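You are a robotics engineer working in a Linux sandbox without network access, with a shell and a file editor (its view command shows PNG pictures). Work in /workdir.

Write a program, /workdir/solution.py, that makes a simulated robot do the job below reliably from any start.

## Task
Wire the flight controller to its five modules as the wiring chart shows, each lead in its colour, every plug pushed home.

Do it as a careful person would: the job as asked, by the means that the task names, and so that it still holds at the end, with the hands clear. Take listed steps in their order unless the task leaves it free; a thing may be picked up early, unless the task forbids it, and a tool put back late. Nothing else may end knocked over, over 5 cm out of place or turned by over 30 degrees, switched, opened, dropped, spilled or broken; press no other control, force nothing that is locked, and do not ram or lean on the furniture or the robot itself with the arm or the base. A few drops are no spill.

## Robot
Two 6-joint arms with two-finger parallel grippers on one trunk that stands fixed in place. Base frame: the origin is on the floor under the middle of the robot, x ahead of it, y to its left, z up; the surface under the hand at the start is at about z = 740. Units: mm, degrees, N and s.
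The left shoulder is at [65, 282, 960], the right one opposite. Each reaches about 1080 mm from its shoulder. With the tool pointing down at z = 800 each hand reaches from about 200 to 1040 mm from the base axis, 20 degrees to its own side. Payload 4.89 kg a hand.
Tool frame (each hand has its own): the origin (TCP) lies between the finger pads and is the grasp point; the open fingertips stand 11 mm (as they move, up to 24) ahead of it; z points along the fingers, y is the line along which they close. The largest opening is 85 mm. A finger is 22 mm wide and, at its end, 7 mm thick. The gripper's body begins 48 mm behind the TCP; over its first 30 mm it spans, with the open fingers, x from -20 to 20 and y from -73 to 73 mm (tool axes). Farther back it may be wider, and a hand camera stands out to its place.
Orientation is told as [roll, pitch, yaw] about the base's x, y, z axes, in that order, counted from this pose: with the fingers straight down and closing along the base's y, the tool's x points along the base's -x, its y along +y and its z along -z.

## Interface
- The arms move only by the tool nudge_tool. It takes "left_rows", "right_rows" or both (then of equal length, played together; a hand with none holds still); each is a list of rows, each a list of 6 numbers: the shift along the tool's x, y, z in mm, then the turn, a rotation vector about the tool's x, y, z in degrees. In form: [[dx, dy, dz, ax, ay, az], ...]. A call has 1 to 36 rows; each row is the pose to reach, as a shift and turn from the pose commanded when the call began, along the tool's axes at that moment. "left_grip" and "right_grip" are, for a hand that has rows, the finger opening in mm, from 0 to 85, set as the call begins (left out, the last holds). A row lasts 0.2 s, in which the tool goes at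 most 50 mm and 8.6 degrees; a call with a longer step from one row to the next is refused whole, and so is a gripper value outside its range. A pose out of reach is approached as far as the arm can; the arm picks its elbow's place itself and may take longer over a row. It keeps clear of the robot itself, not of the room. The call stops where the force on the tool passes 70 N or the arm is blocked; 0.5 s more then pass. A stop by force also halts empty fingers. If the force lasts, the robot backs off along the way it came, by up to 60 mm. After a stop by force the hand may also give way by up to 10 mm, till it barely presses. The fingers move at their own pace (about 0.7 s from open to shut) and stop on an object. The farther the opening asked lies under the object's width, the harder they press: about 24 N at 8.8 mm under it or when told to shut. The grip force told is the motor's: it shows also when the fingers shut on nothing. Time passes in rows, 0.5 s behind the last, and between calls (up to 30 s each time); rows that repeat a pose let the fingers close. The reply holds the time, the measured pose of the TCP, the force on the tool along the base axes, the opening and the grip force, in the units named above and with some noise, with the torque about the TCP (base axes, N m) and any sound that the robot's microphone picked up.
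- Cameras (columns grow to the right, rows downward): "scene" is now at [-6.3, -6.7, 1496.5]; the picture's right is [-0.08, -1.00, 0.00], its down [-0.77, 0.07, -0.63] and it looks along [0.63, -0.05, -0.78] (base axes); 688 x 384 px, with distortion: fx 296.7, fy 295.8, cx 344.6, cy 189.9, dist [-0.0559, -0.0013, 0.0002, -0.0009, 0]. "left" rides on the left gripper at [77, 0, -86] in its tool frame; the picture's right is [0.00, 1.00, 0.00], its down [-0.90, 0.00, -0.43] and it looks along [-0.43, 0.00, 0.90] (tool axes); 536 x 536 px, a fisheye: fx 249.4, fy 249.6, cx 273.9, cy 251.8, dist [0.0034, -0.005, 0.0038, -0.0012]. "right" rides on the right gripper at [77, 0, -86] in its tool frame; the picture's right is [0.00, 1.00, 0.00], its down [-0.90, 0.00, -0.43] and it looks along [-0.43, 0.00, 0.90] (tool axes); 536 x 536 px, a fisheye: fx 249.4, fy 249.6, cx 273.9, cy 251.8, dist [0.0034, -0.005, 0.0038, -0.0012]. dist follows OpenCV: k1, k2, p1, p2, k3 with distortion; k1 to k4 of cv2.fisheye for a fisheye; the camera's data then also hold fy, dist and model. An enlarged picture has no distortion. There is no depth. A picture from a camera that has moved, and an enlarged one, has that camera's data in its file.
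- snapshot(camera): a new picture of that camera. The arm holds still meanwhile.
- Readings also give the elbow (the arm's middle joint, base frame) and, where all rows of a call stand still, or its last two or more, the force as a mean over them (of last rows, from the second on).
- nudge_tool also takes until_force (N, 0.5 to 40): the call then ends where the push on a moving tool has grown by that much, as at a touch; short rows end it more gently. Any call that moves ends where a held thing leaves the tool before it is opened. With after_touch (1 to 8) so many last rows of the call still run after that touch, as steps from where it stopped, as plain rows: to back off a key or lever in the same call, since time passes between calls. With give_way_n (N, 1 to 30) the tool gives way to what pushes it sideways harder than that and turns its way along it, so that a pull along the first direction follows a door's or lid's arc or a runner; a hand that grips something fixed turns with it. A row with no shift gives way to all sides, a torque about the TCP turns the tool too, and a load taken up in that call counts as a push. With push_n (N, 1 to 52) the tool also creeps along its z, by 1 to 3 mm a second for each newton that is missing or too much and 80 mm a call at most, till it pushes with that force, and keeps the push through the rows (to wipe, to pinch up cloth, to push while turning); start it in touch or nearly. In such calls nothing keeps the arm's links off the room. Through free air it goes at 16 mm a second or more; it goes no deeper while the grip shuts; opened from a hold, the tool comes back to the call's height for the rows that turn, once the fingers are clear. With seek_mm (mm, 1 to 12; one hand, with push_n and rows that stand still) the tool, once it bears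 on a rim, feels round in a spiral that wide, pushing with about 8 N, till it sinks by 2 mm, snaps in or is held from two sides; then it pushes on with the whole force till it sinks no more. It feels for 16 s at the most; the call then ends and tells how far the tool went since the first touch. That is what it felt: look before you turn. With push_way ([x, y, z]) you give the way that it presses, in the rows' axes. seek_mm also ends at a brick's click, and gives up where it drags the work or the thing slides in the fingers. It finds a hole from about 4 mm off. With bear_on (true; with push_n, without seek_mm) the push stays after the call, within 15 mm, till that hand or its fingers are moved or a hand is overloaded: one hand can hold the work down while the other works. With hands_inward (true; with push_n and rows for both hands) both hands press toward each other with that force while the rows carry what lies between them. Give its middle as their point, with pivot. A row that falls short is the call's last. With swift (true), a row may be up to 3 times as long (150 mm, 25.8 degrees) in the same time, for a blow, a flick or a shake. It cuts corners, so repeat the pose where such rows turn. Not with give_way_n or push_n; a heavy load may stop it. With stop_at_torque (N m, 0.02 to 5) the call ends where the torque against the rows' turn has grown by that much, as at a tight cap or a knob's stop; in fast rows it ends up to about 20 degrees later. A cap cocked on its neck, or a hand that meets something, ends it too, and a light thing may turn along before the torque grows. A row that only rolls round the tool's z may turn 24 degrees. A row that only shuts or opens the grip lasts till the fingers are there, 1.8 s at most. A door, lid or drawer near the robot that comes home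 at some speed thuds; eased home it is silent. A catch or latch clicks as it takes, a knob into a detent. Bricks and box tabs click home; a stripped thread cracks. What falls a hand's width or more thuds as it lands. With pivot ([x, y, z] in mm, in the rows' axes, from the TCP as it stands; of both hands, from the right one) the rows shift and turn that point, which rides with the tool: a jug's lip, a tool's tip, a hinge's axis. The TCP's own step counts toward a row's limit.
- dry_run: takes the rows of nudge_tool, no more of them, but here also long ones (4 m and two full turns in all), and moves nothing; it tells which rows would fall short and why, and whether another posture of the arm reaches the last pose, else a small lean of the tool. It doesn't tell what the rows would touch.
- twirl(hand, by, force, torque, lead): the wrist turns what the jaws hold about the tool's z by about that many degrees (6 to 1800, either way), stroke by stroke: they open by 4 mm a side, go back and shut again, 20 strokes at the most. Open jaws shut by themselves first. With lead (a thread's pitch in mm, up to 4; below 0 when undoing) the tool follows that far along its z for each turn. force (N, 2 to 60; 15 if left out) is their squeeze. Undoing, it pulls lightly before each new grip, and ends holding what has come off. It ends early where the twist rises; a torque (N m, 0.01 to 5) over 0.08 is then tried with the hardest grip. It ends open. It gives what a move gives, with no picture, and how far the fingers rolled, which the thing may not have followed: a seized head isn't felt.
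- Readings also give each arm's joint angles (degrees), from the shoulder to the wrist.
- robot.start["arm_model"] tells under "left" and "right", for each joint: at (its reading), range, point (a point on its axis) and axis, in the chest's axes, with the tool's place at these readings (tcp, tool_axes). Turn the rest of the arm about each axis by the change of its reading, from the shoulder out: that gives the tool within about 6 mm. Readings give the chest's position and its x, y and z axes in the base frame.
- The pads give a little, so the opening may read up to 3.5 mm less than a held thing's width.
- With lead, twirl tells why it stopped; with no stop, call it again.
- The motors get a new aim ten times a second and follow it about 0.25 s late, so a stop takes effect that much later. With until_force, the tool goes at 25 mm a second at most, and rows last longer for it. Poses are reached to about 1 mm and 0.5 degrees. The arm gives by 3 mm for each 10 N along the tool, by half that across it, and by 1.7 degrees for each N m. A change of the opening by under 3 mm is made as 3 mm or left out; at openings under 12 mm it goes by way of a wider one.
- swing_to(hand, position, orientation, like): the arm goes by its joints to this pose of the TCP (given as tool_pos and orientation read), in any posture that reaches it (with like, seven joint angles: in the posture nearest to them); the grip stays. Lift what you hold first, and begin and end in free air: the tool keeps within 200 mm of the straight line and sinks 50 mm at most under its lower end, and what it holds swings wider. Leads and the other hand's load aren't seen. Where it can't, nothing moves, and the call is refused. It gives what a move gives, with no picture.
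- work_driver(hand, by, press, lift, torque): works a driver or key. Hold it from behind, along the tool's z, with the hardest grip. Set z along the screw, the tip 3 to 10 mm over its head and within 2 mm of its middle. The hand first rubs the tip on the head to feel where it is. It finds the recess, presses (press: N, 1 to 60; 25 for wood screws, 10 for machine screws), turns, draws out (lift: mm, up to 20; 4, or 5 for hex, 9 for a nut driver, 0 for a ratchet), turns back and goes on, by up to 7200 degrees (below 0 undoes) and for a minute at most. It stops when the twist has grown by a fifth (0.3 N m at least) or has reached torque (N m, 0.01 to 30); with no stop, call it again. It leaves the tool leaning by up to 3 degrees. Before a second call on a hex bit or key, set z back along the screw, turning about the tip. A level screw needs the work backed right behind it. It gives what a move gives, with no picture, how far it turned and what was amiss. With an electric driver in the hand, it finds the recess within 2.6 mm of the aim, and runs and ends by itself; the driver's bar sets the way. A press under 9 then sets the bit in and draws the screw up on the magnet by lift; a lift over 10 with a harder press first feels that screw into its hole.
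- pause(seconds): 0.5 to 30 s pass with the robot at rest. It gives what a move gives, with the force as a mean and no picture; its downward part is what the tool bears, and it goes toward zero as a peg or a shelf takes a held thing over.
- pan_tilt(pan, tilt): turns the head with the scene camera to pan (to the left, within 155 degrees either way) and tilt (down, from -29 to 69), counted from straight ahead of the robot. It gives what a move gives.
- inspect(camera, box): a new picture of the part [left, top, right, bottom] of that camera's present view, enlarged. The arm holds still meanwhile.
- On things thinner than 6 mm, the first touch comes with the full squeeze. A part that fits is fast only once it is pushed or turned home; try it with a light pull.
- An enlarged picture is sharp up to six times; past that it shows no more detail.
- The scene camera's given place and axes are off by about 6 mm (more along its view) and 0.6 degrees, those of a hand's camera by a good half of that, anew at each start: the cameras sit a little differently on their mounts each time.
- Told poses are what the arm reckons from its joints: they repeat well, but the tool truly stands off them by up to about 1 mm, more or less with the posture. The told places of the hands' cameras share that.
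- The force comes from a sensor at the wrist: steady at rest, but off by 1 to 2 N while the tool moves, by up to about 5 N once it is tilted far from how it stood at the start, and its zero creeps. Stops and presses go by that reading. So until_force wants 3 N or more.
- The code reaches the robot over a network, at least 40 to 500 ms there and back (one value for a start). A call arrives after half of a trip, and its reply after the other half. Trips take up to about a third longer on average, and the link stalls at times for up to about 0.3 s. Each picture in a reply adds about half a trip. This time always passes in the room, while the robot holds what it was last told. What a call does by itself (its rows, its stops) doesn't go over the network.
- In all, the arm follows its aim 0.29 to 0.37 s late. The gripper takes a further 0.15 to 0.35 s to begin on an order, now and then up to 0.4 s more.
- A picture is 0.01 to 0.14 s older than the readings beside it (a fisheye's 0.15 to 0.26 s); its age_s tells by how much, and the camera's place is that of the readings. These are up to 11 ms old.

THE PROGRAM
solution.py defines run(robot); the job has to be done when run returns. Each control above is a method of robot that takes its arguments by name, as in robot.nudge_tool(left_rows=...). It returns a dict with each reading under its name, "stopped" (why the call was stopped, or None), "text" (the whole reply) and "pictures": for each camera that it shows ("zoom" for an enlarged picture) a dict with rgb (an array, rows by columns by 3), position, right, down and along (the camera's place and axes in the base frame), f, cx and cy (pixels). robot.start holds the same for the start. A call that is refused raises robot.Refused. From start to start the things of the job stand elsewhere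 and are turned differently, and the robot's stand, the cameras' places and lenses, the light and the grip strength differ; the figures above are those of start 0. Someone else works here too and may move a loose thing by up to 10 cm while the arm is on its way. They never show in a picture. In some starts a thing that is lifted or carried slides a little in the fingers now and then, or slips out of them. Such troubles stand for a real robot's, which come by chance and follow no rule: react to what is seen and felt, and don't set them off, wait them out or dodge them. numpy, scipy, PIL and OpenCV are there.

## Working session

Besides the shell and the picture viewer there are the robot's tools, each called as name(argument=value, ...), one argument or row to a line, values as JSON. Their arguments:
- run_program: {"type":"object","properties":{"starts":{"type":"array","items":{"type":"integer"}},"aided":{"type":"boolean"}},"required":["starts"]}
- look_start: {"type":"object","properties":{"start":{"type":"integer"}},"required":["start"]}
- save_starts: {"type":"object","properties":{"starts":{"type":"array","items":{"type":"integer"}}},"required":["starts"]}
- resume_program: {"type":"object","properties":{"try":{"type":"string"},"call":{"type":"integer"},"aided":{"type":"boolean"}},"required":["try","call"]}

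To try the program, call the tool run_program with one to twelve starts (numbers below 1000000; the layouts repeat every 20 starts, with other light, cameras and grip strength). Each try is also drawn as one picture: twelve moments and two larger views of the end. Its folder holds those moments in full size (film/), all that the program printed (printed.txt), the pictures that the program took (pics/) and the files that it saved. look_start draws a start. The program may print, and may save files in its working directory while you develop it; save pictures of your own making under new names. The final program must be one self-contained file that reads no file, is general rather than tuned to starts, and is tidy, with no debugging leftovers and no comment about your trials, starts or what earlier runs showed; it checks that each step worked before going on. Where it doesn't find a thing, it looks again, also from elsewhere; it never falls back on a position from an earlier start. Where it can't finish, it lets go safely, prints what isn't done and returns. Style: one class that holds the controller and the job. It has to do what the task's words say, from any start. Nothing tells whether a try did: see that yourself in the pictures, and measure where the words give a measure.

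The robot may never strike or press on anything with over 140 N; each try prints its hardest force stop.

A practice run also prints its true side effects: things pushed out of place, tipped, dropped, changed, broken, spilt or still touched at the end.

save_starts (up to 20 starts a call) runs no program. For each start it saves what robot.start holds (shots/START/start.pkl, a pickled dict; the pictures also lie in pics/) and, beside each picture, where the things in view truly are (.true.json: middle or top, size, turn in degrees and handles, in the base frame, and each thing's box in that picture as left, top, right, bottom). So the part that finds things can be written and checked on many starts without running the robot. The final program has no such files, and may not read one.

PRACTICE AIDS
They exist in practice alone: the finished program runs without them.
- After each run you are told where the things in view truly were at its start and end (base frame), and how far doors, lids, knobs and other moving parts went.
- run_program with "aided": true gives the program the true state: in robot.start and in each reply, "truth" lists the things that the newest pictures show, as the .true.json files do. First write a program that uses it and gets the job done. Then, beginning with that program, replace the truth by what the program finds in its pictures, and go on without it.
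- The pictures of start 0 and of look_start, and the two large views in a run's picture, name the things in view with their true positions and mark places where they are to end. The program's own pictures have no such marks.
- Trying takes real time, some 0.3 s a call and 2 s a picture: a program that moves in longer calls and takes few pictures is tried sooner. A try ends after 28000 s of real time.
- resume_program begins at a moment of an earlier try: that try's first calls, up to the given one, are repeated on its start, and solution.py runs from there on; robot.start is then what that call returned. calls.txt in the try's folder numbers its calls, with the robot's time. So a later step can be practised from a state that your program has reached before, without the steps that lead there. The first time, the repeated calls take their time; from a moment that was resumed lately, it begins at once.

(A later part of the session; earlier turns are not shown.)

run_program(
  starts=[180,181,182,183,184,185,186,188,190,192,194,195],
)

```text
start 180: the program ran to its end; ended at 829 s after 344 calls; force stops 0; side effects: none; picture: runs/022_start180/film.png
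truly, at the start (base frame, mm): red lead middle [445.0, -399.0, 743.0]; red plug middle [475.0, -291.0, 746.0], turned -27.0 degrees; red plug middle [514.0, -311.0, 746.0], turned -27.0 degrees; yellow lead middle [700.0, 336.0, 743.0]; yellow plug middle [660.0, 231.0, 746.0], turned -10.0 degrees; yellow plug middle [704.0, 224.0, 746.0], turned -10.0 degrees; green lead middle [547.0, 286.0, 743.0]; green plug middle [523.0, 176.0, 746.0], turned -1.0 degrees; green plug middle [567.0, 176.0, 746.0], turned -1.0 degrees; blue lead middle [804.0, -372.0, 743.0]; blue plug middle [757.0, -270.0, 746.0], turned 14.0 degrees; blue plug middle [800.0, -260.0, 746.0], turned 14.0 degrees; white lead middle [778.0, 322.0, 743.0]; white plug middle [780.0, 210.0, 746.0], turned 12.0 degrees; white plug middle [823.0, 220.0, 746.0], turned 12.0 degrees; notebook middle [1020.0, 470.0, 746.0], turned -73.0 degrees
truly, at the end (base frame, mm): red lead middle [670.0, -6.0, 825.0]; red plug middle [674.0, -50.0, 787.0], turned 83.0 degrees; red plug middle [596.0, 22.0, 787.0], turned 156.0 degrees; yellow lead middle [660.0, 33.0, 821.0]; yellow plug middle [674.0, 94.0, 787.0], turned 143.0 degrees; yellow plug middle [596.0, -14.0, 787.0], turned 79.0 degrees; green lead middle [638.0, -108.0, 848.0]; green plug middle [596.0, -50.0, 787.0], turned -157.0 degrees; green plug middle [674.0, -194.0, 787.0], turned 130.0 degrees; blue lead middle [665.0, -58.0, 816.0]; blue plug middle [596.0, -86.0, 787.0], turned 22.0 degrees; blue plug middle [674.0, 22.0, 787.0], turned 85.0 degrees; white lead middle [653.0, -119.0, 892.0]; white plug middle [674.0, -122.0, 787.0], turned 136.0 degrees; white plug middle [596.0, -122.0, 787.0], turned -156.0 degrees
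white lead in work: a plug slipped out of the fingers
All five leads are plugged in and checked.
824

start 181: the program ran to its end; ended at 873 s after 336 calls; force stops 0; side effects: none; picture: runs/022_start181/film.png
truly, at the start (base frame, mm): red lead middle [633.0, -351.0, 744.0]; red plug middle [648.0, -236.0, 746.0], turned -15.0 degrees; red plug middle [681.0, -256.0, 747.0], turned -20.0 degrees; yellow lead middle [746.0, 395.0, 743.0]; yellow plug middle [705.0, 291.0, 746.0], turned -10.0 degrees; yellow plug middle [748.0, 283.0, 746.0], turned -10.0 degrees; green lead middle [504.0, 330.0, 743.0]; green plug middle [526.0, 220.0, 746.0], turned 22.0 degrees; green plug middle [567.0, 237.0, 746.0], turned 22.0 degrees; blue lead middle [707.0, -315.0, 743.0]; blue plug middle [748.0, -211.0, 746.0], turned -32.0 degrees; blue plug middle [785.0, -235.0, 746.0], turned -34.0 degrees; white lead middle [916.0, 379.0, 743.0]; white plug middle [888.0, 270.0, 746.0], turned -3.0 degrees; white plug middle [932.0, 268.0, 746.0], turned -3.0 degrees; wiring chart middle [977.0, -49.0, 873.0], turned -103.0 degrees
truly, at the end (base frame, mm): red lead middle [719.0, 94.0, 824.0]; red plug middle [724.0, 50.0, 787.0], turned 83.0 degrees; red plug middle [646.0, 122.0, 787.0], turned 155.0 degrees; yellow lead middle [711.0, 132.0, 821.0]; yellow plug middle [724.0, 194.0, 787.0], turned 144.0 degrees; yellow plug middle [646.0, 86.0, 787.0], turned 69.0 degrees; green lead middle [702.0, 19.0, 827.0]; green plug middle [646.0, 50.0, 787.0], turned -157.0 degrees; green plug middle [724.0, -93.0, 787.0], turned 130.0 degrees; blue lead middle [711.0, 40.0, 811.0]; blue plug middle [646.0, 14.0, 787.0], turned 22.0 degrees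; blue plug middle [724.0, 122.0, 787.0], turned 86.0 degrees; white lead middle [708.0, 23.0, 815.0]; white plug middle [646.0, -22.0, 787.0], turned -157.0 degrees; white plug middle [724.0, -22.0, 787.0], turned 130.0 degrees
All five leads are plugged in and checked.
866

start 182: the program ran to its end; ended at 741 s after 310 calls; force stops 0; side effects: none; picture: runs/022_start182/film.png
truly, at the start (base frame, mm): red lead middle [486.0, -284.0, 743.0]; red plug middle [404.0, -209.0, 746.0], turned 36.0 degrees; red plug middle [439.0, -183.0, 746.0], turned 36.0 degrees; yellow lead middle [601.0, 312.0, 743.0]; yellow plug middle [613.0, 201.0, 746.0], turned 18.0 degrees; yellow plug middle [655.0, 214.0, 746.0], turned 18.0 degrees; green lead middle [423.0, 278.0, 743.0]; green plug middle [419.0, 166.0, 746.0], turned 9.0 degrees; green plug middle [462.0, 173.0, 746.0], turned 9.0 degrees; blue lead middle [718.0, -385.0, 743.0]; blue plug middle [711.0, -273.0, 746.0], turned -8.0 degrees; blue plug middle [755.0, -279.0, 746.0], turned -8.0 degrees; white lead middle [757.0, 287.0, 743.0]; white plug middle [709.0, 186.0, 746.0], turned -14.0 degrees; white plug middle [752.0, 175.0, 746.0], turned -14.0 degrees; wiring chart middle [903.0, -41.0, 873.0], turned -96.0 degrees
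truly, at the end (base frame, mm): red lead middle [618.0, -6.0, 824.0]; red plug middle [624.0, -50.0, 787.0], turned 82.0 degrees; red plug middle [546.0, 22.0, 787.0], turned 155.0 degrees; yellow lead middle [611.0, 33.0, 821.0]; yellow plug middle [624.0, 95.0, 787.0], turned 143.0 degrees; yellow plug middle [546.0, -14.0, 787.0], turned 71.0 degrees; green lead middle [613.0, -101.0, 849.0]; green plug middle [546.0, -50.0, 787.0], turned -156.0 degrees; green plug middle [624.0, -194.0, 787.0], turned 130.0 degrees; blue lead middle [615.0, -58.0, 817.0]; blue plug middle [546.0, -86.0, 787.0], turned 22.0 degrees; blue plug middle [624.0, 22.0, 787.0], turned 84.0 degrees; white lead middle [591.0, -66.0, 841.0]; white plug middle [546.0, -122.0, 787.0], turned -156.0 degrees; white plug middle [624.0, -122.0, 787.0], turned 128.0 degrees
All five leads are plugged in and checked.
736

start 183: the program ran to its end; ended at 807 s after 311 calls; force stops 0; side effects: none; picture: runs/022_start183/film.png
truly, at the start (base frame, mm): red lead middle [657.0, -254.0, 744.0]; red plug middle [614.0, -149.0, 746.0], turned 12.0 degrees; red plug middle [658.0, -143.0, 746.0], turned 9.0 degrees; yellow lead middle [807.0, 429.0, 743.0]; yellow plug middle [766.0, 325.0, 746.0], turned -10.0 degrees; yellow plug middle [809.0, 317.0, 746.0], turned -10.0 degrees; green lead middle [684.0, 432.0, 743.0]; green plug middle [634.0, 332.0, 746.0], turned -15.0 degrees; green plug middle [677.0, 321.0, 746.0], turned -15.0 degrees; blue lead middle [711.0, -221.0, 744.0]; blue plug middle [738.0, -113.0, 746.0], turned -23.0 degrees; blue plug middle [779.0, -130.0, 746.0], turned -26.0 degrees; white lead middle [937.0, 397.0, 743.0]; white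 plug middle [933.0, 285.0, 746.0], turned 9.0 degrees; white plug middle [977.0, 292.0, 746.0], turned 9.0 degrees; wiring chart middle [1007.0, -20.0, 873.0], turned -80.0 degrees
truly, at the end (base frame, mm): red lead middle [769.0, 144.0, 823.0]; red plug middle [774.0, 100.0, 787.0], turned 82.0 degrees; red plug middle [696.0, 172.0, 787.0], turned 157.0 degrees; yellow lead middle [761.0, 182.0, 821.0]; yellow plug middle [774.0, 244.0, 787.0], turned 143.0 degrees; yellow plug middle [696.0, 136.0, 788.0], turned 69.0 degrees; green lead middle [754.0, 48.0, 838.0]; green plug middle [696.0, 100.0, 787.0], turned -157.0 degrees; green plug middle [774.0, -44.0, 787.0], turned 128.0 degrees; blue lead middle [711.0, 123.0, 810.0]; blue plug middle [696.0, 64.0, 787.0], turned -25.0 degrees; blue plug middle [774.0, 172.0, 787.0], turned -137.0 degrees; white lead middle [751.0, 74.0, 816.0]; white plug middle [696.0, 28.0, 787.0], turned -156.0 degrees; white plug middle [774.0, 28.0, 787.0], turned 129.0 degrees
All five leads are plugged in and checked.
802

start 184: the program ran to its end; ended at 786 s after 313 calls; force stops 0; side effects: none; picture: runs/022_start184/film.png
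truly, at the start (base frame, mm): red lead middle [488.0, -322.0, 743.0]; red plug middle [502.0, -211.0, 746.0], turned -19.0 degrees; red plug middle [544.0, -225.0, 746.0], turned -19.0 degrees; yellow lead middle [789.0, 214.0, 743.0]; yellow plug middle [764.0, 104.0, 746.0], turned -1.0 degrees; yellow plug middle [808.0, 104.0, 746.0], turned -1.0 degrees; green lead middle [537.0, 233.0, 743.0]; green plug middle [464.0, 149.0, 746.0], turned -30.0 degrees; green plug middle [502.0, 127.0, 746.0], turned -30.0 degrees; blue lead middle [644.0, -391.0, 743.0]; blue plug middle [686.0, -288.0, 746.0], turned -33.0 degrees; blue plug middle [722.0, -312.0, 746.0], turned -33.0 degrees; white lead middle [825.0, 312.0, 744.0]; white plug middle [794.0, 204.0, 747.0], turned -7.0 degrees; white plug middle [838.0, 201.0, 746.0], turned -5.0 degrees
truly, at the end (base frame, mm): red lead middle [669.0, -7.0, 824.0]; red plug middle [674.0, -50.0, 787.0], turned 83.0 degrees; red plug middle [596.0, 22.0, 787.0], turned 154.0 degrees; yellow lead middle [643.0, 24.0, 883.0]; yellow plug middle [596.0, -14.0, 788.0], turned 75.0 degrees; yellow plug middle [674.0, 94.0, 787.0], turned 144.0 degrees; green lead middle [637.0, -109.0, 847.0]; green plug middle [596.0, -50.0, 787.0], turned -157.0 degrees; green plug middle [674.0, -194.0, 787.0], turned 130.0 degrees; blue lead middle [664.0, -59.0, 817.0]; blue plug middle [596.0, -86.0, 787.0], turned 22.0 degrees; blue plug middle [674.0, 22.0, 787.0], turned 95.0 degrees; white lead middle [652.0, -117.0, 891.0]; white plug middle [674.0, -122.0, 787.0], turned 135.0 degrees; white plug middle [596.0, -122.0, 787.0], turned -157.0 degrees
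All five leads are plugged in and checked.
778

start 185: the program ran to its end; ended at 2458 s after 1150 calls; force stops 0; side effects: none; picture: runs/022_start185/film.png
truly, at the start (base frame, mm): red lead middle [583.0, -304.0, 743.0]; red plug middle [597.0, -193.0, 746.0], turned -19.0 degrees; red plug middle [639.0, -207.0, 746.0], turned -19.0 degrees; yellow lead middle [764.0, 420.0, 743.0]; yellow plug middle [765.0, 308.0, 746.0], turned 12.0 degrees; yellow plug middle [808.0, 317.0, 746.0], turned 12.0 degrees; green lead middle [565.0, 353.0, 743.0]; green plug middle [570.0, 241.0, 746.0], turned 14.0 degrees; green plug middle [612.0, 252.0, 746.0], turned 14.0 degrees; blue lead middle [791.0, -283.0, 743.0]; blue plug middle [732.0, -188.0, 746.0], turned 21.0 degrees; blue plug middle [773.0, -172.0, 746.0], turned 21.0 degrees; white lead middle [965.0, 375.0, 743.0]; white plug middle [915.0, 275.0, 746.0], turned -15.0 degrees; white plug middle [957.0, 263.0, 746.0], turned -15.0 degrees
truly, at the end (base frame, mm): red lead middle [698.0, -10.0, 801.0]; red plug middle [774.0, 50.0, 789.0], turned -53.0 degrees; red plug middle [641.0, 53.0, 748.0], turned 177.0 degrees; yellow lead middle [763.0, 112.0, 804.0]; yellow plug middle [774.0, 194.0, 787.0], turned 143.0 degrees; yellow plug middle [696.0, 86.0, 787.0], turned 84.0 degrees; green lead middle [708.0, -8.0, 802.0]; green plug middle [696.0, 50.0, 787.0], turned 156.0 degrees; green plug middle [774.0, -94.0, 787.0], turned 128.0 degrees; blue lead middle [747.0, 71.0, 804.0]; blue plug middle [696.0, 13.0, 787.0], turned 81.0 degrees; blue plug middle [774.0, 122.0, 787.0], turned -98.0 degrees; white lead middle [770.0, 26.0, 811.0]; white plug middle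 [696.0, -22.0, 787.0], turned 17.0 degrees; white plug middle [774.0, -22.0, 787.0], turned -87.0 degrees
yellow lead in work: a plug slipped out of the fingers
green lead in work: the plug does not go in
green lead in work: the plug does not go in
red lead in work: a plug was loose
red lead in work: the plug does not show in the fingers
red lead in work: a plug sits too askew in the fingers
red lead in work: a plug sits too askew in the fingers
red lead in work: something is in the way of the fingers
red lead in work: a plug sits too askew in the fingers
red lead in work: a plug sits too askew in the fingers
red lead in work: the plug has turned in the fingers
blue lead in work: a plug has left its socket
blue lead in work: a plug was loose
blue lead in work: a plug slipped out of the fingers
red lead in work: a plug has left its socket
white lead in work: a plug has left its socket
white lead in work: a plug sits too askew in the fingers
white lead in work: a plug has left its socket
green lead in work: a plug has left its socket
blue lead in work: the plug did not go right home
blue lead in work: the plug does not show in the fingers
green lead in work: a plug has left its socket
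Not wired: red
2457

start 186: the program ran to its end; ended at 1604 s after 738 calls; force stops 0; side effects: none; picture: runs/022_start186/film.png
truly, at the start (base frame, mm): red lead middle [523.0, -333.0, 743.0]; red plug middle [499.0, -224.0, 746.0], turned 1.0 degrees; red plug middle [543.0, -223.0, 746.0], turned 1.0 degrees; yellow lead middle [674.0, 344.0, 743.0]; yellow plug middle [660.0, 233.0, 746.0], turned 4.0 degrees; yellow plug middle [704.0, 237.0, 746.0], turned 4.0 degrees; green lead middle [450.0, 227.0, 743.0]; green plug middle [491.0, 123.0, 746.0], turned 33.0 degrees; green plug middle [528.0, 147.0, 746.0], turned 33.0 degrees; blue lead middle [795.0, -376.0, 743.0]; blue plug middle [733.0, -282.0, 746.0], turned 22.0 degrees; blue plug middle [773.0, -266.0, 746.0], turned 22.0 degrees; white lead middle [809.0, 331.0, 743.0]; white plug middle [787.0, 221.0, 746.0], turned 0.0 degrees; white plug middle [831.0, 221.0, 746.0], turned 0.0 degrees
truly, at the end (base frame, mm): red lead middle [664.0, -84.0, 819.0]; red plug middle [684.0, 4.0, 789.0], turned 75.0 degrees; red plug middle [699.0, -246.0, 749.0], turned 6.0 degrees; yellow lead middle [676.0, 58.0, 829.0]; yellow plug middle [674.0, 144.0, 787.0], turned 143.0 degrees; yellow plug middle [596.0, 36.0, 787.0], turned 70.0 degrees; green lead middle [662.0, 25.0, 797.0]; green plug middle [581.0, 8.0, 781.0], turned 171.0 degrees; green plug middle [633.0, -94.0, 765.0], turned -25.0 degrees; blue lead middle [670.0, -4.0, 811.0]; blue plug middle [596.0, -36.0, 787.0], turned 23.0 degrees; blue plug middle [674.0, 72.0, 787.0], turned 84.0 degrees; white lead middle [612.0, -102.0, 847.0]; white plug middle [596.0, -72.0, 787.0], turned -140.0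 degrees; white plug middle [674.0, -72.0, 787.0], turned 170.0 degrees
red lead in work: a plug was loose
white lead in work: a plug has left its socket
green lead in work: a plug has left its socket
green lead in work: something is in the way of the fingers
green lead in work: something is in the way of the fingers
green lead in work: something is in the way of the fingers
green lead in work: something is in the way of the fingers
green lead in work: something is in the way of the fingers
green lead in work: something is in the way of the fingers
green lead in work: something is in the way of the fingers
green lead in work: something is in the way of the fingers
green lead in work: something is in the way of the fingers
red lead in work: a plug slipped out of the fingers
red lead in work: a plug slipped out of the fingers
red lead in work: it lies nowhere that a hand can take it
red lead in work: it lies nowhere that a hand can take it
Not wired: red, green
1604

start 188: the program ran to its end; ended at 1591 s after 747 calls; force stops 0; side effects: none; picture: runs/022_start188/film.png
truly, at the start (base frame, mm): red lead middle [577.0, -205.0, 743.0]; red plug middle [542.0, -99.0, 746.0], turned 7.0 degrees; red plug middle [586.0, -94.0, 746.0], turned 7.0 degrees; yellow lead middle [765.0, 445.0, 744.0]; yellow plug middle [711.0, 346.0, 747.0], turned -24.0 degrees; yellow plug middle [754.0, 334.0, 747.0], turned -18.0 degrees; green lead middle [518.0, 458.0, 743.0]; green plug middle [529.0, 347.0, 746.0], turned 17.0 degrees; green plug middle [571.0, 360.0, 746.0], turned 17.0 degrees; blue lead middle [697.0, -250.0, 743.0]; blue plug middle [710.0, -139.0, 746.0], turned -18.0 degrees; blue plug middle [752.0, -152.0, 746.0], turned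 -18.0 degrees; white lead middle [772.0, 403.0, 744.0]; white plug middle [818.0, 302.0, 746.0], turned 36.0 degrees; white plug middle [854.0, 325.0, 746.0], turned 38.0 degrees; wiring chart middle [942.0, -5.0, 873.0], turned -94.0 degrees
truly, at the end (base frame, mm): red lead middle [682.0, 105.0, 879.0]; red plug middle [724.0, 100.0, 790.0], turned 44.0 degrees; red plug middle [646.0, 172.0, 787.0], turned 157.0 degrees; yellow lead middle [667.0, 194.0, 817.0]; yellow plug middle [724.0, 244.0, 787.0], turned -152.0 degrees; yellow plug middle [646.0, 136.0, 787.0], turned -116.0 degrees; green lead middle [689.0, 69.0, 832.0]; green plug middle [646.0, 100.0, 787.0], turned -53.0 degrees; green plug middle [724.0, -43.0, 788.0], turned 129.0 degrees; blue lead middle [705.0, 103.0, 832.0]; blue plug middle [646.0, 64.0, 787.0], turned 23.0 degrees; blue plug middle [724.0, 172.0, 787.0], turned 94.0 degrees; white lead middle [709.0, 90.0, 842.0]; white plug middle [646.0, 28.0, 787.0], turned -123.0 degrees; white plug middle [724.0, 28.0, 789.0], turned 125.0 degrees
yellow lead in work: a plug sits too askew in the fingers
red lead in work: a move was stopped: stopped in row 6 (right hand): the held thing left the tool; the commanded pose is now the measured one
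red lead in work: a plug slipped out of the fingers
red lead in work: the plug does not show in the fingers
red lead in work: the plug did not go right home
red lead in work: the plug did not go right home
green lead in work: a plug has left its socket
white lead in work: the plug did not go right home
red lead in work: a move was stopped: stopped in row 1 (right hand): the held thing left the tool; the commanded pose is now the measured one
blue lead in work: the plug did not go right home
Plugged in, but not found to be home: red
1587

start 190: the program ran to its end; ended at 814 s after 357 calls; force stops 0; side effects: none; picture: runs/022_start190/film.png
truly, at the start (base frame, mm): red lead middle [501.0, -348.0, 743.0]; red plug middle [511.0, -237.0, 746.0], turned -17.0 degrees; red plug middle [554.0, -249.0, 746.0], turned -17.0 degrees; yellow lead middle [707.0, 387.0, 744.0]; yellow plug middle [667.0, 279.0, 746.0], turned -7.0 degrees; yellow plug middle [712.0, 279.0, 746.0], turned -11.0 degrees; green lead middle [532.0, 345.0, 743.0]; green plug middle [518.0, 234.0, 746.0], turned 4.0 degrees; green plug middle [562.0, 237.0, 746.0], turned 4.0 degrees; blue lead middle [707.0, -367.0, 743.0]; blue plug middle [677.0, -259.0, 746.0], turned 4.0 degrees; blue plug middle [721.0, -256.0, 746.0], turned 4.0 degrees; white lead middle [779.0, 379.0, 744.0]; white plug middle [776.0, 270.0, 746.0], turned 3.0 degrees; white plug middle [819.0, 272.0, 746.0], turned 11.0 degrees; wiring chart middle [973.0, 8.0, 873.0], turned -100.0 degrees
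truly, at the end (base frame, mm): red lead middle [653.0, 32.0, 814.0]; red plug middle [674.0, 0.0, 787.0], turned 83.0 degrees; red plug middle [596.0, 72.0, 787.0], turned 125.0 degrees; yellow lead middle [632.0, 83.0, 830.0]; yellow plug middle [674.0, 144.0, 787.0], turned -134.0 degrees; yellow plug middle [596.0, 36.0, 787.0], turned -131.0 degrees; green lead middle [646.0, -51.0, 845.0]; green plug middle [595.0, 0.0, 788.0], turned -156.0 degrees; green plug middle [674.0, -144.0, 787.0], turned 128.0 degrees; blue lead middle [665.0, -9.0, 816.0]; blue plug middle [596.0, -36.0, 787.0], turned 23.0 degrees; blue plug middle [674.0, 72.0, 787.0], turned 86.0 degrees; white lead middle [645.0, -20.0, 829.0]; white plug middle [595.0, -72.0, 788.0], turned -157.0 degrees; white plug middle [674.0, -72.0, 787.0], turned 128.0 degrees
red lead in work: the plug did not go right home
yellow lead in work: a plug sits too askew in the fingers
All five leads are plugged in and checked.
810

start 192: the program ran to its end; ended at 828 s after 366 calls; force stops 0; side effects: none; picture: runs/022_start192/film.png
truly, at the start (base frame, mm): red lead middle [671.0, -424.0, 743.0]; red plug middle [701.0, -316.0, 746.0], turned -27.0 degrees; red plug middle [740.0, -336.0, 746.0], turned -27.0 degrees; yellow lead middle [825.0, 365.0, 745.0]; yellow plug middle [817.0, 256.0, 747.0], turned -180.0 degrees; yellow plug middle [845.0, 261.0, 746.0], turned -165.0 degrees; green lead middle [764.0, 329.0, 743.0]; green plug middle [704.0, 234.0, 746.0], turned -21.0 degrees; green plug middle [746.0, 219.0, 746.0], turned -21.0 degrees; blue lead middle [827.0, -453.0, 743.0]; blue plug middle [817.0, -341.0, 746.0], turned -6.0 degrees; blue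 plug middle [861.0, -346.0, 746.0], turned -6.0 degrees; white lead middle [923.0, 330.0, 743.0]; white plug middle [926.0, 219.0, 746.0], turned 8.0 degrees; white plug middle [966.0, 227.0, 746.0], turned 12.0 degrees; wiring chart middle [1062.0, -127.0, 873.0], turned -88.0 degrees
truly, at the end (base frame, mm): red lead middle [821.0, -5.0, 824.0]; red plug middle [824.0, -50.0, 787.0], turned 82.0 degrees; red plug middle [746.0, 22.0, 787.0], turned 155.0 degrees; yellow lead middle [774.0, 26.0, 819.0]; yellow plug middle [824.0, 94.0, 787.0], turned -137.0 degrees; yellow plug middle [746.0, -14.0, 787.0], turned -124.0 degrees; green lead middle [797.0, -86.0, 831.0]; green plug middle [746.0, -50.0, 787.0], turned -157.0 degrees; green plug middle [824.0, -194.0, 787.0], turned 130.0 degrees; blue lead middle [813.0, -60.0, 812.0]; blue plug middle [746.0, -86.0, 787.0], turned 22.0 degrees; blue plug middle [824.0, 22.0, 787.0], turned 86.0 degrees; white lead middle [807.0, -78.0, 819.0]; white plug middle [746.0, -122.0, 787.0], turned -157.0 degrees; white plug middle [824.0, -122.0, 787.0], turned 131.0 degrees
yellow lead in work: a plug sits too askew in the fingers
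All five leads are plugged in and checked.
823

start 194: the program ran to its end; ended at 779 s after 318 calls; force stops 0; side effects: none; picture: runs/022_start194/film.png
truly, at the start (base frame, mm): red lead middle [640.0, -283.0, 743.0]; red plug middle [590.0, -183.0, 746.0], turned 15.0 degrees; red plug middle [632.0, -171.0, 746.0], turned 15.0 degrees; yellow lead middle [792.0, 458.0, 745.0]; yellow plug middle [765.0, 355.0, 747.0], turned -10.0 degrees; yellow plug middle [794.0, 343.0, 747.0], turned -9.0 degrees; green lead middle [711.0, 403.0, 743.0]; green plug middle [641.0, 315.0, 746.0], turned -28.0 degrees; green plug middle [681.0, 297.0, 746.0], turned -26.0 degrees; blue lead middle [810.0, -288.0, 743.0]; blue plug middle [788.0, -178.0, 746.0], turned 0.0 degrees; blue plug middle [832.0, -178.0, 746.0], turned 0.0 degrees; white lead middle [824.0, 382.0, 743.0]; white plug middle [861.0, 276.0, 746.0], turned 30.0 degrees; white plug middle [898.0, 299.0, 746.0], turned 30.0 degrees
truly, at the end (base frame, mm): red lead middle [769.0, 93.0, 823.0]; red plug middle [774.0, 50.0, 787.0], turned 82.0 degrees; red plug middle [696.0, 122.0, 787.0], turned 154.0 degrees; yellow lead middle [760.0, 133.0, 821.0]; yellow plug middle [774.0, 194.0, 787.0], turned 143.0 degrees; yellow plug middle [696.0, 86.0, 787.0], turned 78.0 degrees; green lead middle [761.0, -1.0, 849.0]; green plug middle [695.0, 50.0, 787.0], turned -157.0 degrees; green plug middle [774.0, -94.0, 787.0], turned 129.0 degrees; blue lead middle [765.0, 42.0, 817.0]; blue plug middle [696.0, 14.0, 787.0], turned 22.0 degrees; blue plug middle [774.0, 122.0, 787.0], turned 86.0 degrees; white lead middle [741.0, 33.0, 840.0]; white plug middle [696.0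, -22.0, 787.0], turned -157.0 degrees; white plug middle [774.0, -22.0, 787.0], turned 130.0 degrees
All five leads are plugged in and checked.
773

start 195: the program ran to its end; ended at 787 s after 320 calls; force stops 0; side effects: none; picture: runs/022_start195/film.png
truly, at the start (base frame, mm): red lead middle [636.0, -238.0, 743.0]; red plug middle [565.0, -152.0, 746.0], turned 28.0 degrees; red plug middle [604.0, -131.0, 746.0], turned 28.0 degrees; yellow lead middle [779.0, 379.0, 743.0]; yellow plug middle [778.0, 267.0, 746.0], turned 11.0 degrees; yellow plug middle [821.0, 275.0, 746.0], turned 11.0 degrees; green lead middle [640.0, 279.0, 743.0]; green plug middle [570.0, 192.0, 746.0], turned -27.0 degrees; green plug middle [609.0, 172.0, 746.0], turned -27.0 degrees; blue lead middle [748.0, -312.0, 743.0]; blue plug middle [706.0, -208.0, 746.0], turned 11.0 degrees; blue plug middle [749.0, -200.0, 746.0], turned 11.0 degrees; white lead middle [889.0, 411.0, 743.0]; white plug middle [861.0, 303.0, 746.0], turned -4.0 degrees; white plug middle [905.0, 301.0, 746.0], turned -4.0 degrees
truly, at the end (base frame, mm): red lead middle [769.0, 94.0, 825.0]; red plug middle [774.0, 50.0, 787.0], turned 83.0 degrees; red plug middle [696.0, 122.0, 787.0], turned 158.0 degrees; yellow lead middle [758.0, 137.0, 821.0]; yellow plug middle [774.0, 194.0, 787.0], turned 143.0 degrees; yellow plug middle [696.0, 86.0, 787.0], turned 80.0 degrees; green lead middle [761.0, -1.0, 849.0]; green plug middle [696.0, 50.0, 787.0], turned -157.0 degrees; green plug middle [774.0, -94.0, 787.0], turned 129.0 degrees; blue lead middle [764.0, 41.0, 817.0]; blue plug middle [696.0, 14.0, 787.0], turned 23.0 degrees; blue plug middle [774.0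, 122.0, 787.0], turned 95.0 degrees; white lead middle [742.0, 33.0, 842.0]; white plug middle [696.0, -22.0, 787.0], turned -157.0 degrees; white plug middle [774.0, -22.0, 787.0], turned 130.0 degrees
All five leads are plugged in and checked.
781
```

```bash
cd /workdir; for s in 185 186 188; do echo == $s; grep -n -E 'STEP|!!!|off_home|heard' runs/022_start$s/log.txt | cut -c1-170 | head -75; done
```

```text
== 185
11:STEP 18 None [] []
21:STEP 27 red ['right'] []
40:STEP 44 red ['right', 'left'] []
50: 127.5 push_home<plug_in l 2 [687.1 122.1 806.5] [ -0.1 -34.8   0. ] F [-1.5  1.  10.1] gap 13.2 ['heard: snap']
55:   off_home 0 0.09
57:STEP 57 red ['right'] [0]
68: 167.3 push_home<plug_in r 2 [765.9  35.  805.9] [ -0.5 -36.   60.4] F [-2.4 -0.1 12.6] gap 12.8 ['heard: snap']
73:   off_home 7 0.02
75:STEP 73 red [] [0, 7]
86:STEP 83 blue ['right'] [0, 7]
105:STEP 100 blue ['right', 'left'] [0, 7]
115: 258.2 push_home<plug_in l 2 [769.9 134.2 807.1] [  0.3 -34.4 -70.1] F [-2.5 -0.6  9.1] gap 13.2 ['heard: snap']
120:   off_home 6 -0.17
122:STEP 113 blue ['right'] [0, 6, 7]
133: 296.9 push_home<plug_in r 2 [678.3  13.8 805. ] [  0.1 -39.5  -0.3] F [-0.9 -0.6 13.3] gap 12.8 ['heard: snap']
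138:   off_home 3 0.29
140:STEP 129 blue [] [0, 3, 6, 7]
151:STEP 139 white ['left'] [0, 3, 6, 7]
170:STEP 156 white ['left', 'right'] [0, 3, 6, 7]
180: 389.1 push_home<plug_in r 2 [768.1 -33.1 806.6] [  0.  -37.7  60. ] F [-0.2  1.3  8.1] gap 12.8 ['heard: snap']
185:   off_home 8 -0.2
187:STEP 169 white ['left'] [0, 3, 6, 7, 8]
197: 426.7 push_home<plug_in l 2 [676.  -22.  800.7] [  0.1 -56.9  -0.1] F [-0.1 -0.7  9.7] gap 12.8 ['heard: snap']
202:   off_home 4 0.51
204:STEP 184 white [] [0, 3, 4, 6, 7, 8]
215:STEP 194 yellow ['left'] [0, 3, 4, 6, 7, 8]
234:STEP 211 yellow ['left', 'right'] [0, 3, 4, 6, 7, 8]
237:!!! RuntimeError('a plug slipped out of the fingers')
238:STEP 213 yellow ['left'] [0, 3, 4, 6, 7, 8]
259:STEP 232 yellow ['left', 'right'] [0, 3, 4, 6, 7, 8]
270: 563.5 push_home<plug_in r 2 [686.3  84.2 805.8] [  0.1 -36.2   9.7] F [ 1.9 -0.1 11.8] gap 13.6 ['heard: snap']
275:   off_home 1 0.1
277:STEP 246 yellow ['left'] [0, 1, 3, 4, 6, 7, 8]
287: 603.9 push_home<plug_in l 2 [764.5 210.5 804.8] [  0.1 -40.7 -60.2] F [-2.  -2.1 10.5] gap 12.8 ['heard: snap']
292:   off_home 5 -0.04
294:STEP 261 yellow [] [0, 1, 3, 4, 5, 6, 7, 8]
305:STEP 271 green ['left'] [0, 1, 3, 4, 5, 6, 7, 8]
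324:STEP 288 green ['left', 'right'] [0, 1, 3, 4, 5, 6, 7, 8]
335: 691.0 push_home<plug_in r 2 [ 768.9 -103.4  806.2] [ -0.4 -40.3  60.5] F [-1.1 -0.7 14.2] gap 12.8 ['heard: snap']
340:   off_home 9 -0.02
342:STEP 302 green ['left'] [0, 1, 3, 4, 5, 6, 7, 8, 9]
389:!!! RuntimeError('the plug does not go in')
390:STEP 349 green ['left'] [0, 1, 3, 4, 5, 6, 7, 8, 9]
439:!!! RuntimeError('the plug does not go in')
440:STEP 398 green ['left'] [0, 1, 3, 4, 5, 6, 7, 8, 9]
451: 859.4 push_home<plug_in l 2 [678.9  60.  802.9] [  0.1 -45.1 -30.1] F [-1.  -0.5 11.1] gap 12.8 ['heard: snap']
456:   off_home 2 -0.13
458:STEP 414 green [] [0, 1, 2, 3, 4, 5, 6, 7, 8, 9]
461:   off_home 0 0.29
462:STEP 416 green [] [0, 1, 2, 3, 4, 5, 6, 7, 8, 9]
464:   off_home 7 None
467:   off_home 7 2.0
470:   off_home 7 None
481: 914.6 pull_out<check_plug l 11 [769.1  58.2 838.4] [  0.1 -34.9 -60.3] F [-0.6  0.   0.6] gap 14.0 ['heard: pop']
483:!!! RuntimeError('a plug was loose')
484:STEP 437 red ['left'] [0, 1, 2, 3, 4, 5, 6, 8, 9]
485: 919.1 bring<come_to l 12 [746.8  94.4 976.4] [  0.  -42.5 -59.9] F [-0.2 -0.9  0.4] gap 13.2 ['heard: pop, pop']
488:!!! RuntimeError('the plug does not show in the fingers')
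489:STEP 442 red ['left'] [0, 1, 2, 3, 4, 5, 6, 8, 9]
493:STEP 445 red [] [0, 1, 2, 3, 4, 5, 6, 8, 9]
494: 945.9 park<step l 29 [ 445.6  450.5 1057.3] [0. 0. 0.] F [-0.4  0.2  1. ] gap 40.0 ['heard: pop, thud']
504:STEP 455 red ['left'] [0, 1, 2, 3, 4, 5, 6, 8, 9]
505:!!! RuntimeError('a plug sits too askew in the fingers')
506:STEP 456 red ['left'] [0, 1, 2, 3, 4, 5, 6, 8, 9]
509:STEP 458 red [] [0, 1, 2, 3, 4, 5, 6, 8, 9]
522:STEP 470 red ['left'] [0, 1, 2, 3, 4, 5, 6, 8, 9]
523:!!! RuntimeError('a plug sits too askew in the fingers')
524:STEP 471 red ['left'] [0, 1, 2, 3, 4, 5, 6, 8, 9]
527:STEP 473 red [] [0, 1, 2, 3, 4, 5, 6, 8, 9]
535:!!! RuntimeError('something is in the way of the fingers')
536:STEP 481 red [] [0, 1, 2, 3, 4, 5, 6, 8, 9]
549:STEP 494 red ['left'] [0, 1, 2, 3, 4, 5, 6, 8, 9]
550:!!! RuntimeError('a plug sits too askew in the fingers')
551:STEP 495 red ['left'] [0, 1, 2, 3, 4, 5, 6, 8, 9]
554:STEP 497 red [] [0, 1, 2, 3, 4, 5, 6, 8, 9]
== 186
11:STEP 18 None [] []
21:STEP 27 red ['right'] []
40:STEP 44 red ['right', 'left'] []
50: 121.8 push_home<plug_in l 2 [585.4  72.4 806.6] [ -0.2 -35.    0.2] F [-0.4  1.9 10.9] gap 13.3 ['heard: snap']
55:   off_home 0 0.09
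57:STEP 57 red ['right'] [0]
67: 160.7 push_home<plug_in r 2 [665.3 -14.9 805.3] [ -0.3 -36.   60.5] F [-2.8  0.3  9.3] gap 12.9 ['heard: snap']
72:   off_home 7 -0.21
74:STEP 72 red [] [0, 7]
85:STEP 82 blue ['right'] [0, 7]
104:STEP 99 blue ['right', 'left'] [0, 7]
114: 248.2 push_home<plug_in l 2 [670.   82.6 806.2] [  0.  -35.5 -70. ] F [-1.9 -1.9 12.6] gap 13.3 ['heard: snap']
119:   off_home 6 -0.64
121:STEP 112 blue ['right'] [0, 6, 7]
131: 285.6 push_home<plug_in r 2 [577.  -36.  803.2] [ -0.3 -39.8   0.2] F [-0.7 -0.8 10.8] gap 12.9 ['heard: snap']
136:   off_home 3 0.03
138:STEP 127 blue [] [0, 3, 6, 7]
149:STEP 137 white ['left'] [0, 3, 6, 7]
168:STEP 154 white ['left', 'right'] [0, 3, 6, 7]
178: 374.0 push_home<plug_in r 2 [668.2 -81.6 807.8] [  0.  -36.4  59.9] F [-2.6 -2.7 10.1] gap 12.9 ['heard: snap']
183:   off_home 8 -0.49
185:STEP 167 white ['left'] [0, 3, 6, 7, 8]
195: 410.5 push_home<plug_in l 2 [576.8 -72.  805.4] [  0.  -39.5   0.1] F [ 0.3  2.8 11.3] gap 12.9 ['heard: snap']
200:   off_home 4 -0.35
202:STEP 182 white [] [0, 3, 4, 6, 7, 8]
213:STEP 192 yellow ['left'] [0, 3, 4, 6, 7, 8]
232:STEP 209 yellow ['left', 'right'] [0, 3, 4, 6, 7, 8]
242: 498.2 push_home<plug_in r 2 [586.   36.2 807.3] [ -0.3 -35.4   0.4] F [ 0.5 -1.   9.8] gap 13.3 ['heard: snap']
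247:   off_home 1 -0.58
249:STEP 222 yellow ['left'] [0, 1, 3, 4, 6, 7, 8]
259: 537.4 push_home<plug_in l 2 [664.8 160.2 806.1] [ -0.1 -37.2 -60. ] F [-1.9 -2.7 12.5] gap 12.9 ['heard: snap']
264:   off_home 5 -0.36
266:STEP 237 yellow [] [0, 1, 3, 4, 5, 6, 7, 8]
278:STEP 248 green ['left'] [0, 1, 3, 4, 5, 6, 7, 8]
297:STEP 265 green ['left', 'right'] [0, 1, 3, 4, 5, 6, 7, 8]
307: 625.6 push_home<plug_in r 2 [ 668.8 -152.5  807.1] [ -0.2 -37.2  60.2] F [-2.2  0.7 11.8] gap 12.9 ['heard: snap']
312:   off_home 9 -0.2
314:STEP 278 green ['left'] [0, 1, 3, 4, 5, 6, 7, 8, 9]
324: 662.4 push_home<plug_in l 2 [576.1   0.1 804.5] [ -0.2 -40.2   0.3] F [-0.2  1.3 10.6] gap 12.9 ['heard: snap']
329:   off_home 2 -0.94
331:STEP 293 green [] [0, 1, 2, 3, 4, 5, 6, 7, 8, 9]
334:   off_home 0 0.53
335:STEP 295 green [] [0, 1, 2, 3, 4, 5, 6, 7, 8, 9]
337:   off_home 7 None
340:   off_home 7 None
343:   off_home 7 None
354: 717.0 pull_out<check_plug r 11 [668.4  -7.5 839.7] [  0.  -35.1  60. ] F [-0.5  0.4 -0.4] gap 12.9 ['heard: pop']
356:!!! RuntimeError('a plug was loose')
357:STEP 316 red ['right'] [0, 1, 2, 3, 4, 5, 6, 8, 9]
358: 720.8 bring<come_to r 12 [645.7 -48.4 971.5] [  0.1 -44.3  60. ] F [-0.9  0.4 -0.4] gap 12.9 ['heard: pop, pop, pop']
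385: 756.8 push_home<plug_in r 2 [666.8 -14.1 814. ] [  0.  -41.6  60.3] F [-3.3 -0.8 21.9] gap 12.9 ['heard: snap']
390:   off_home 7 None
392:STEP 351 red [] [0, 1, 2, 3, 4, 5, 6, 7, 8, 9]
395:   off_home 0 0.64
398:   off_home 0 -0.13
401:   off_home 0 -0.65
402:STEP 357 red [] [0, 1, 2, 3, 4, 5, 6, 7, 8, 9]
405:   off_home 6 0.2
408:   off_home 6 0.22
409:STEP 361 red [] [0, 1, 2, 3, 4, 5, 6, 7, 8, 9]
412:   off_home 3 0.78
413:STEP 363 red [] [0, 1, 2, 3, 4, 5, 6, 7, 8, 9]
415:   off_home 8 0.41
416:STEP 364 red [] [0, 1, 2, 3, 4, 5, 6, 7, 8, 9]
418:   off_home 4 None
421:   off_home 4 None
424:   off_home 4 None
430:!!! RuntimeError('a plug has left its socket')
431:STEP 377 white [] [0, 1, 2, 3, 5, 6, 7, 8, 9]
452: 873.0 pull_out<fetch_lead r 11 [665.6 -76.1 837.1] [  0.2 -35.2  29.8] F [-0.2  0.  -0.5] gap 14.1 ['heard: pop']
454:STEP 399 white ['right'] [0, 1, 2, 3, 5, 6, 7, 9]
474:STEP 417 white ['right', 'left'] [0, 1, 2, 3, 5, 6, 7, 9]
487: 941.6 push_home<plug_in l 2 [586.2 -73.7 807.9] [  0.  -30.5   9.9] F [0.2 1.9 9.9] gap 13.7 ['heard: snap']
492:   off_home 4 -0.6
494:STEP 433 white ['right'] [0, 1, 2, 3, 4, 5, 6, 7, 9]
== 188
11:STEP 18 None [] []
21:STEP 27 red ['right'] []
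40:STEP 44 red ['right', 'left'] []
50: 126.1 push_home<plug_in l 2 [636.3 171.8 806.4] [  0.  -35.4  -0.2] F [2.4 0.3 6.6] gap 13.2 ['heard: snap']
55:   off_home 0 -0.21
57:STEP 57 red ['right'] [0]
67: 163.5 push_home<plug_in r 2 [716.4  84.6 805.7] [ -0.3 -36.1  60.3] F [-1.9 -0.1  9.5] gap 12.9 ['heard: snap']
72:   off_home 7 0.07
74:STEP 72 red [] [0, 7]
85:STEP 82 blue ['right'] [0, 7]
104:STEP 99 blue ['right', 'left'] [0, 7]
114: 254.1 push_home<plug_in l 2 [719.3 180.8 805.3] [  0.  -36.  -60.1] F [ 0.7 -1.6 10.3] gap 13.2 ['heard: snap']
119:   off_home 6 -0.3
121:STEP 112 blue ['right'] [0, 6, 7]
131: 290.1 push_home<plug_in r 2 [628.6  63.3 805.6] [  0.  -36.5  -0.2] F [-1.5 -1.3  7.8] gap 12.9 ['heard: snap']
136:   off_home 3 0.23
138:STEP 127 blue [] [0, 3, 6, 7]
150:STEP 138 white ['left'] [0, 3, 6, 7]
169:STEP 155 white ['left', 'right'] [0, 3, 6, 7]
179: 382.6 push_home<plug_in r 2 [718.9  17.1 808. ] [  0.  -36.2  59.9] F [-2.   0.8  9.2] gap 12.9 ['heard: snap']
184:   off_home 8 0.02
186:STEP 168 white ['left'] [0, 3, 6, 7, 8]
196: 418.7 push_home<plug_in l 2 [628.5  27.5 805.7] [ -0.1 -36.6   0. ] F [3.1 2.2 8.4] gap 12.9 ['heard: snap']
201:   off_home 4 0.03
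203:STEP 183 white [] [0, 3, 4, 6, 7, 8]
214:STEP 193 green ['left'] [0, 3, 4, 6, 7, 8]
233:STEP 210 green ['left', 'right'] [0, 3, 4, 6, 7, 8]
243: 503.8 push_home<plug_in r 2 [720.1 -53.  805.5] [  0.1 -35.   59.9] F [-2.8  0.6  9.8] gap 13.2 ['heard: snap']
248:   off_home 9 0.29
250:STEP 223 green ['left'] [0, 3, 4, 6, 7, 8, 9]
260: 539.7 push_home<plug_in l 2 [627.7  99.6 805.2] [  0.1 -39.    0. ] F [3.3 1.3 8.6] gap 12.9 ['heard: snap']
265:   off_home 2 -0.39
267:STEP 238 green [] [0, 2, 3, 4, 6, 7, 8, 9]
280:STEP 250 yellow ['left'] [0, 2, 3, 4, 6, 7, 8, 9]
300:STEP 268 yellow ['left', 'right'] [0, 2, 3, 4, 6, 7, 8, 9]
301:!!! RuntimeError('a plug sits too askew in the fingers')
302:STEP 269 yellow ['left', 'right'] [0, 2, 3, 4, 6, 7, 8, 9]
308:STEP 272 yellow ['right'] [0, 2, 3, 4, 6, 7, 8, 9]
329:STEP 291 yellow ['right', 'left'] [0, 2, 3, 4, 6, 7, 8, 9]
339: 693.2 push_home<plug_in l 2 [719.2 252.9 806.8] [ -0.2 -35.6 -59.9] F [-2.  -1.7  9.6] gap 13.9 ['heard: snap']
344:   off_home 5 -0.41
346:STEP 304 yellow ['right'] [0, 2, 3, 4, 5, 6, 7, 8, 9]
357: 730.3 push_home<plug_in r 2 [637.8 135.6 805.4] [  0.3 -35.1  -0.2] F [-0.3 -2.4  9.3] gap 13.2 ['heard: snap']
362:   off_home 1 -0.01
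364:STEP 320 yellow [] [0, 1, 2, 3, 4, 5, 6, 7, 8, 9]
367:   off_home 0 0.33
368:STEP 322 yellow [] [0, 1, 2, 3, 4, 5, 6, 7, 8, 9]
370:   off_home 7 None
373:   off_home 7 None
376:   off_home 7 1.61
386:!!! RuntimeError('a move was stopped: stopped in row 6 (right hand): the held thing left the tool; the commanded pose is now the measured one')
387:STEP 339 red ['right'] [0, 1, 2, 3, 4, 5, 6, 8, 9]
388: 787.8 bring<come_to r 13 [698.3  57.9 968. ] [  0.  -35.2  60. ] F [-1.6  0.1 -1. ] gap 5.3 ['heard: pop, pop']
389:!!! RuntimeError('a plug slipped out of the fingers')
390:STEP 341 red [] [0, 1, 2, 3, 4, 5, 6, 8, 9]
411: 836.1 pull_out<fetch_lead l 11 [637.1 173.3 836.7] [  0.  -34.9  -9.8] F [ 3.7  0.4 -1.2] gap 13.5 ['heard: pop']
413:STEP 363 red ['left'] [1, 2, 3, 4, 5, 6, 8, 9]
458:STEP 406 red ['left', 'right'] [1, 2, 3, 4, 5, 6, 8, 9]
470:!!! RuntimeError('the plug does not show in the fingers')
471:STEP 417 red ['left', 'right'] [1, 2, 3, 4, 5, 6, 8, 9]
477:STEP 420 red ['left'] [1, 2, 3, 4, 5, 6, 8, 9]
508:STEP 449 red ['left', 'right'] [1, 2, 3, 4, 5, 6, 8, 9]
527:1058.6 push_home<plug_in r 2 [719.5  90.3 808.6] [ -0.2 -27.2  60. ] F [-5.6 -1.8 17.9] gap 13.2 ['heard: snap']
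532:   off_home 7 None
534:STEP 472 red ['left'] [1, 2, 3, 4, 5, 6, 7, 8, 9]
546:1098.5 push_home<plug_in l 2 [635.1 173.7 807.7] [  0.3 -39.4 -10.2] F [ 0.8  2.3 24.3] gap 12.9 ['heard: snap']
551:   off_home 0 4.08
554:1113.0 pull_out<let_go l 11 [635.3 173.2 839.8] [  0.1 -38.4 -10. ] F [ 3.7  0.2 -1.8] gap 12.9 ['heard: pop']
556:!!! RuntimeError('the plug did not go right home')
557:STEP 493 red ['left'] [1, 2, 3, 4, 5, 6, 7, 8, 9]
569:1132.4 push_home<plug_in l 2 [636.7 179.6 805.7] [  0.1 -40.3 -40.2] F [ 2.  -0.2 16.6] gap 12.9 ['heard: snap']
574:   off_home 0 1.52
577:1146.7 pull_out<let_go l 11 [636.8 179.3 835.7] [  0.1 -39.7 -40.1] F [ 3.7  0.  -1.6] gap 12.9 ['heard: pop']
579:!!! RuntimeError('the plug did not go right home')
580:STEP 514 red ['left'] [1, 2, 3, 4, 5, 6, 7, 8, 9]
```

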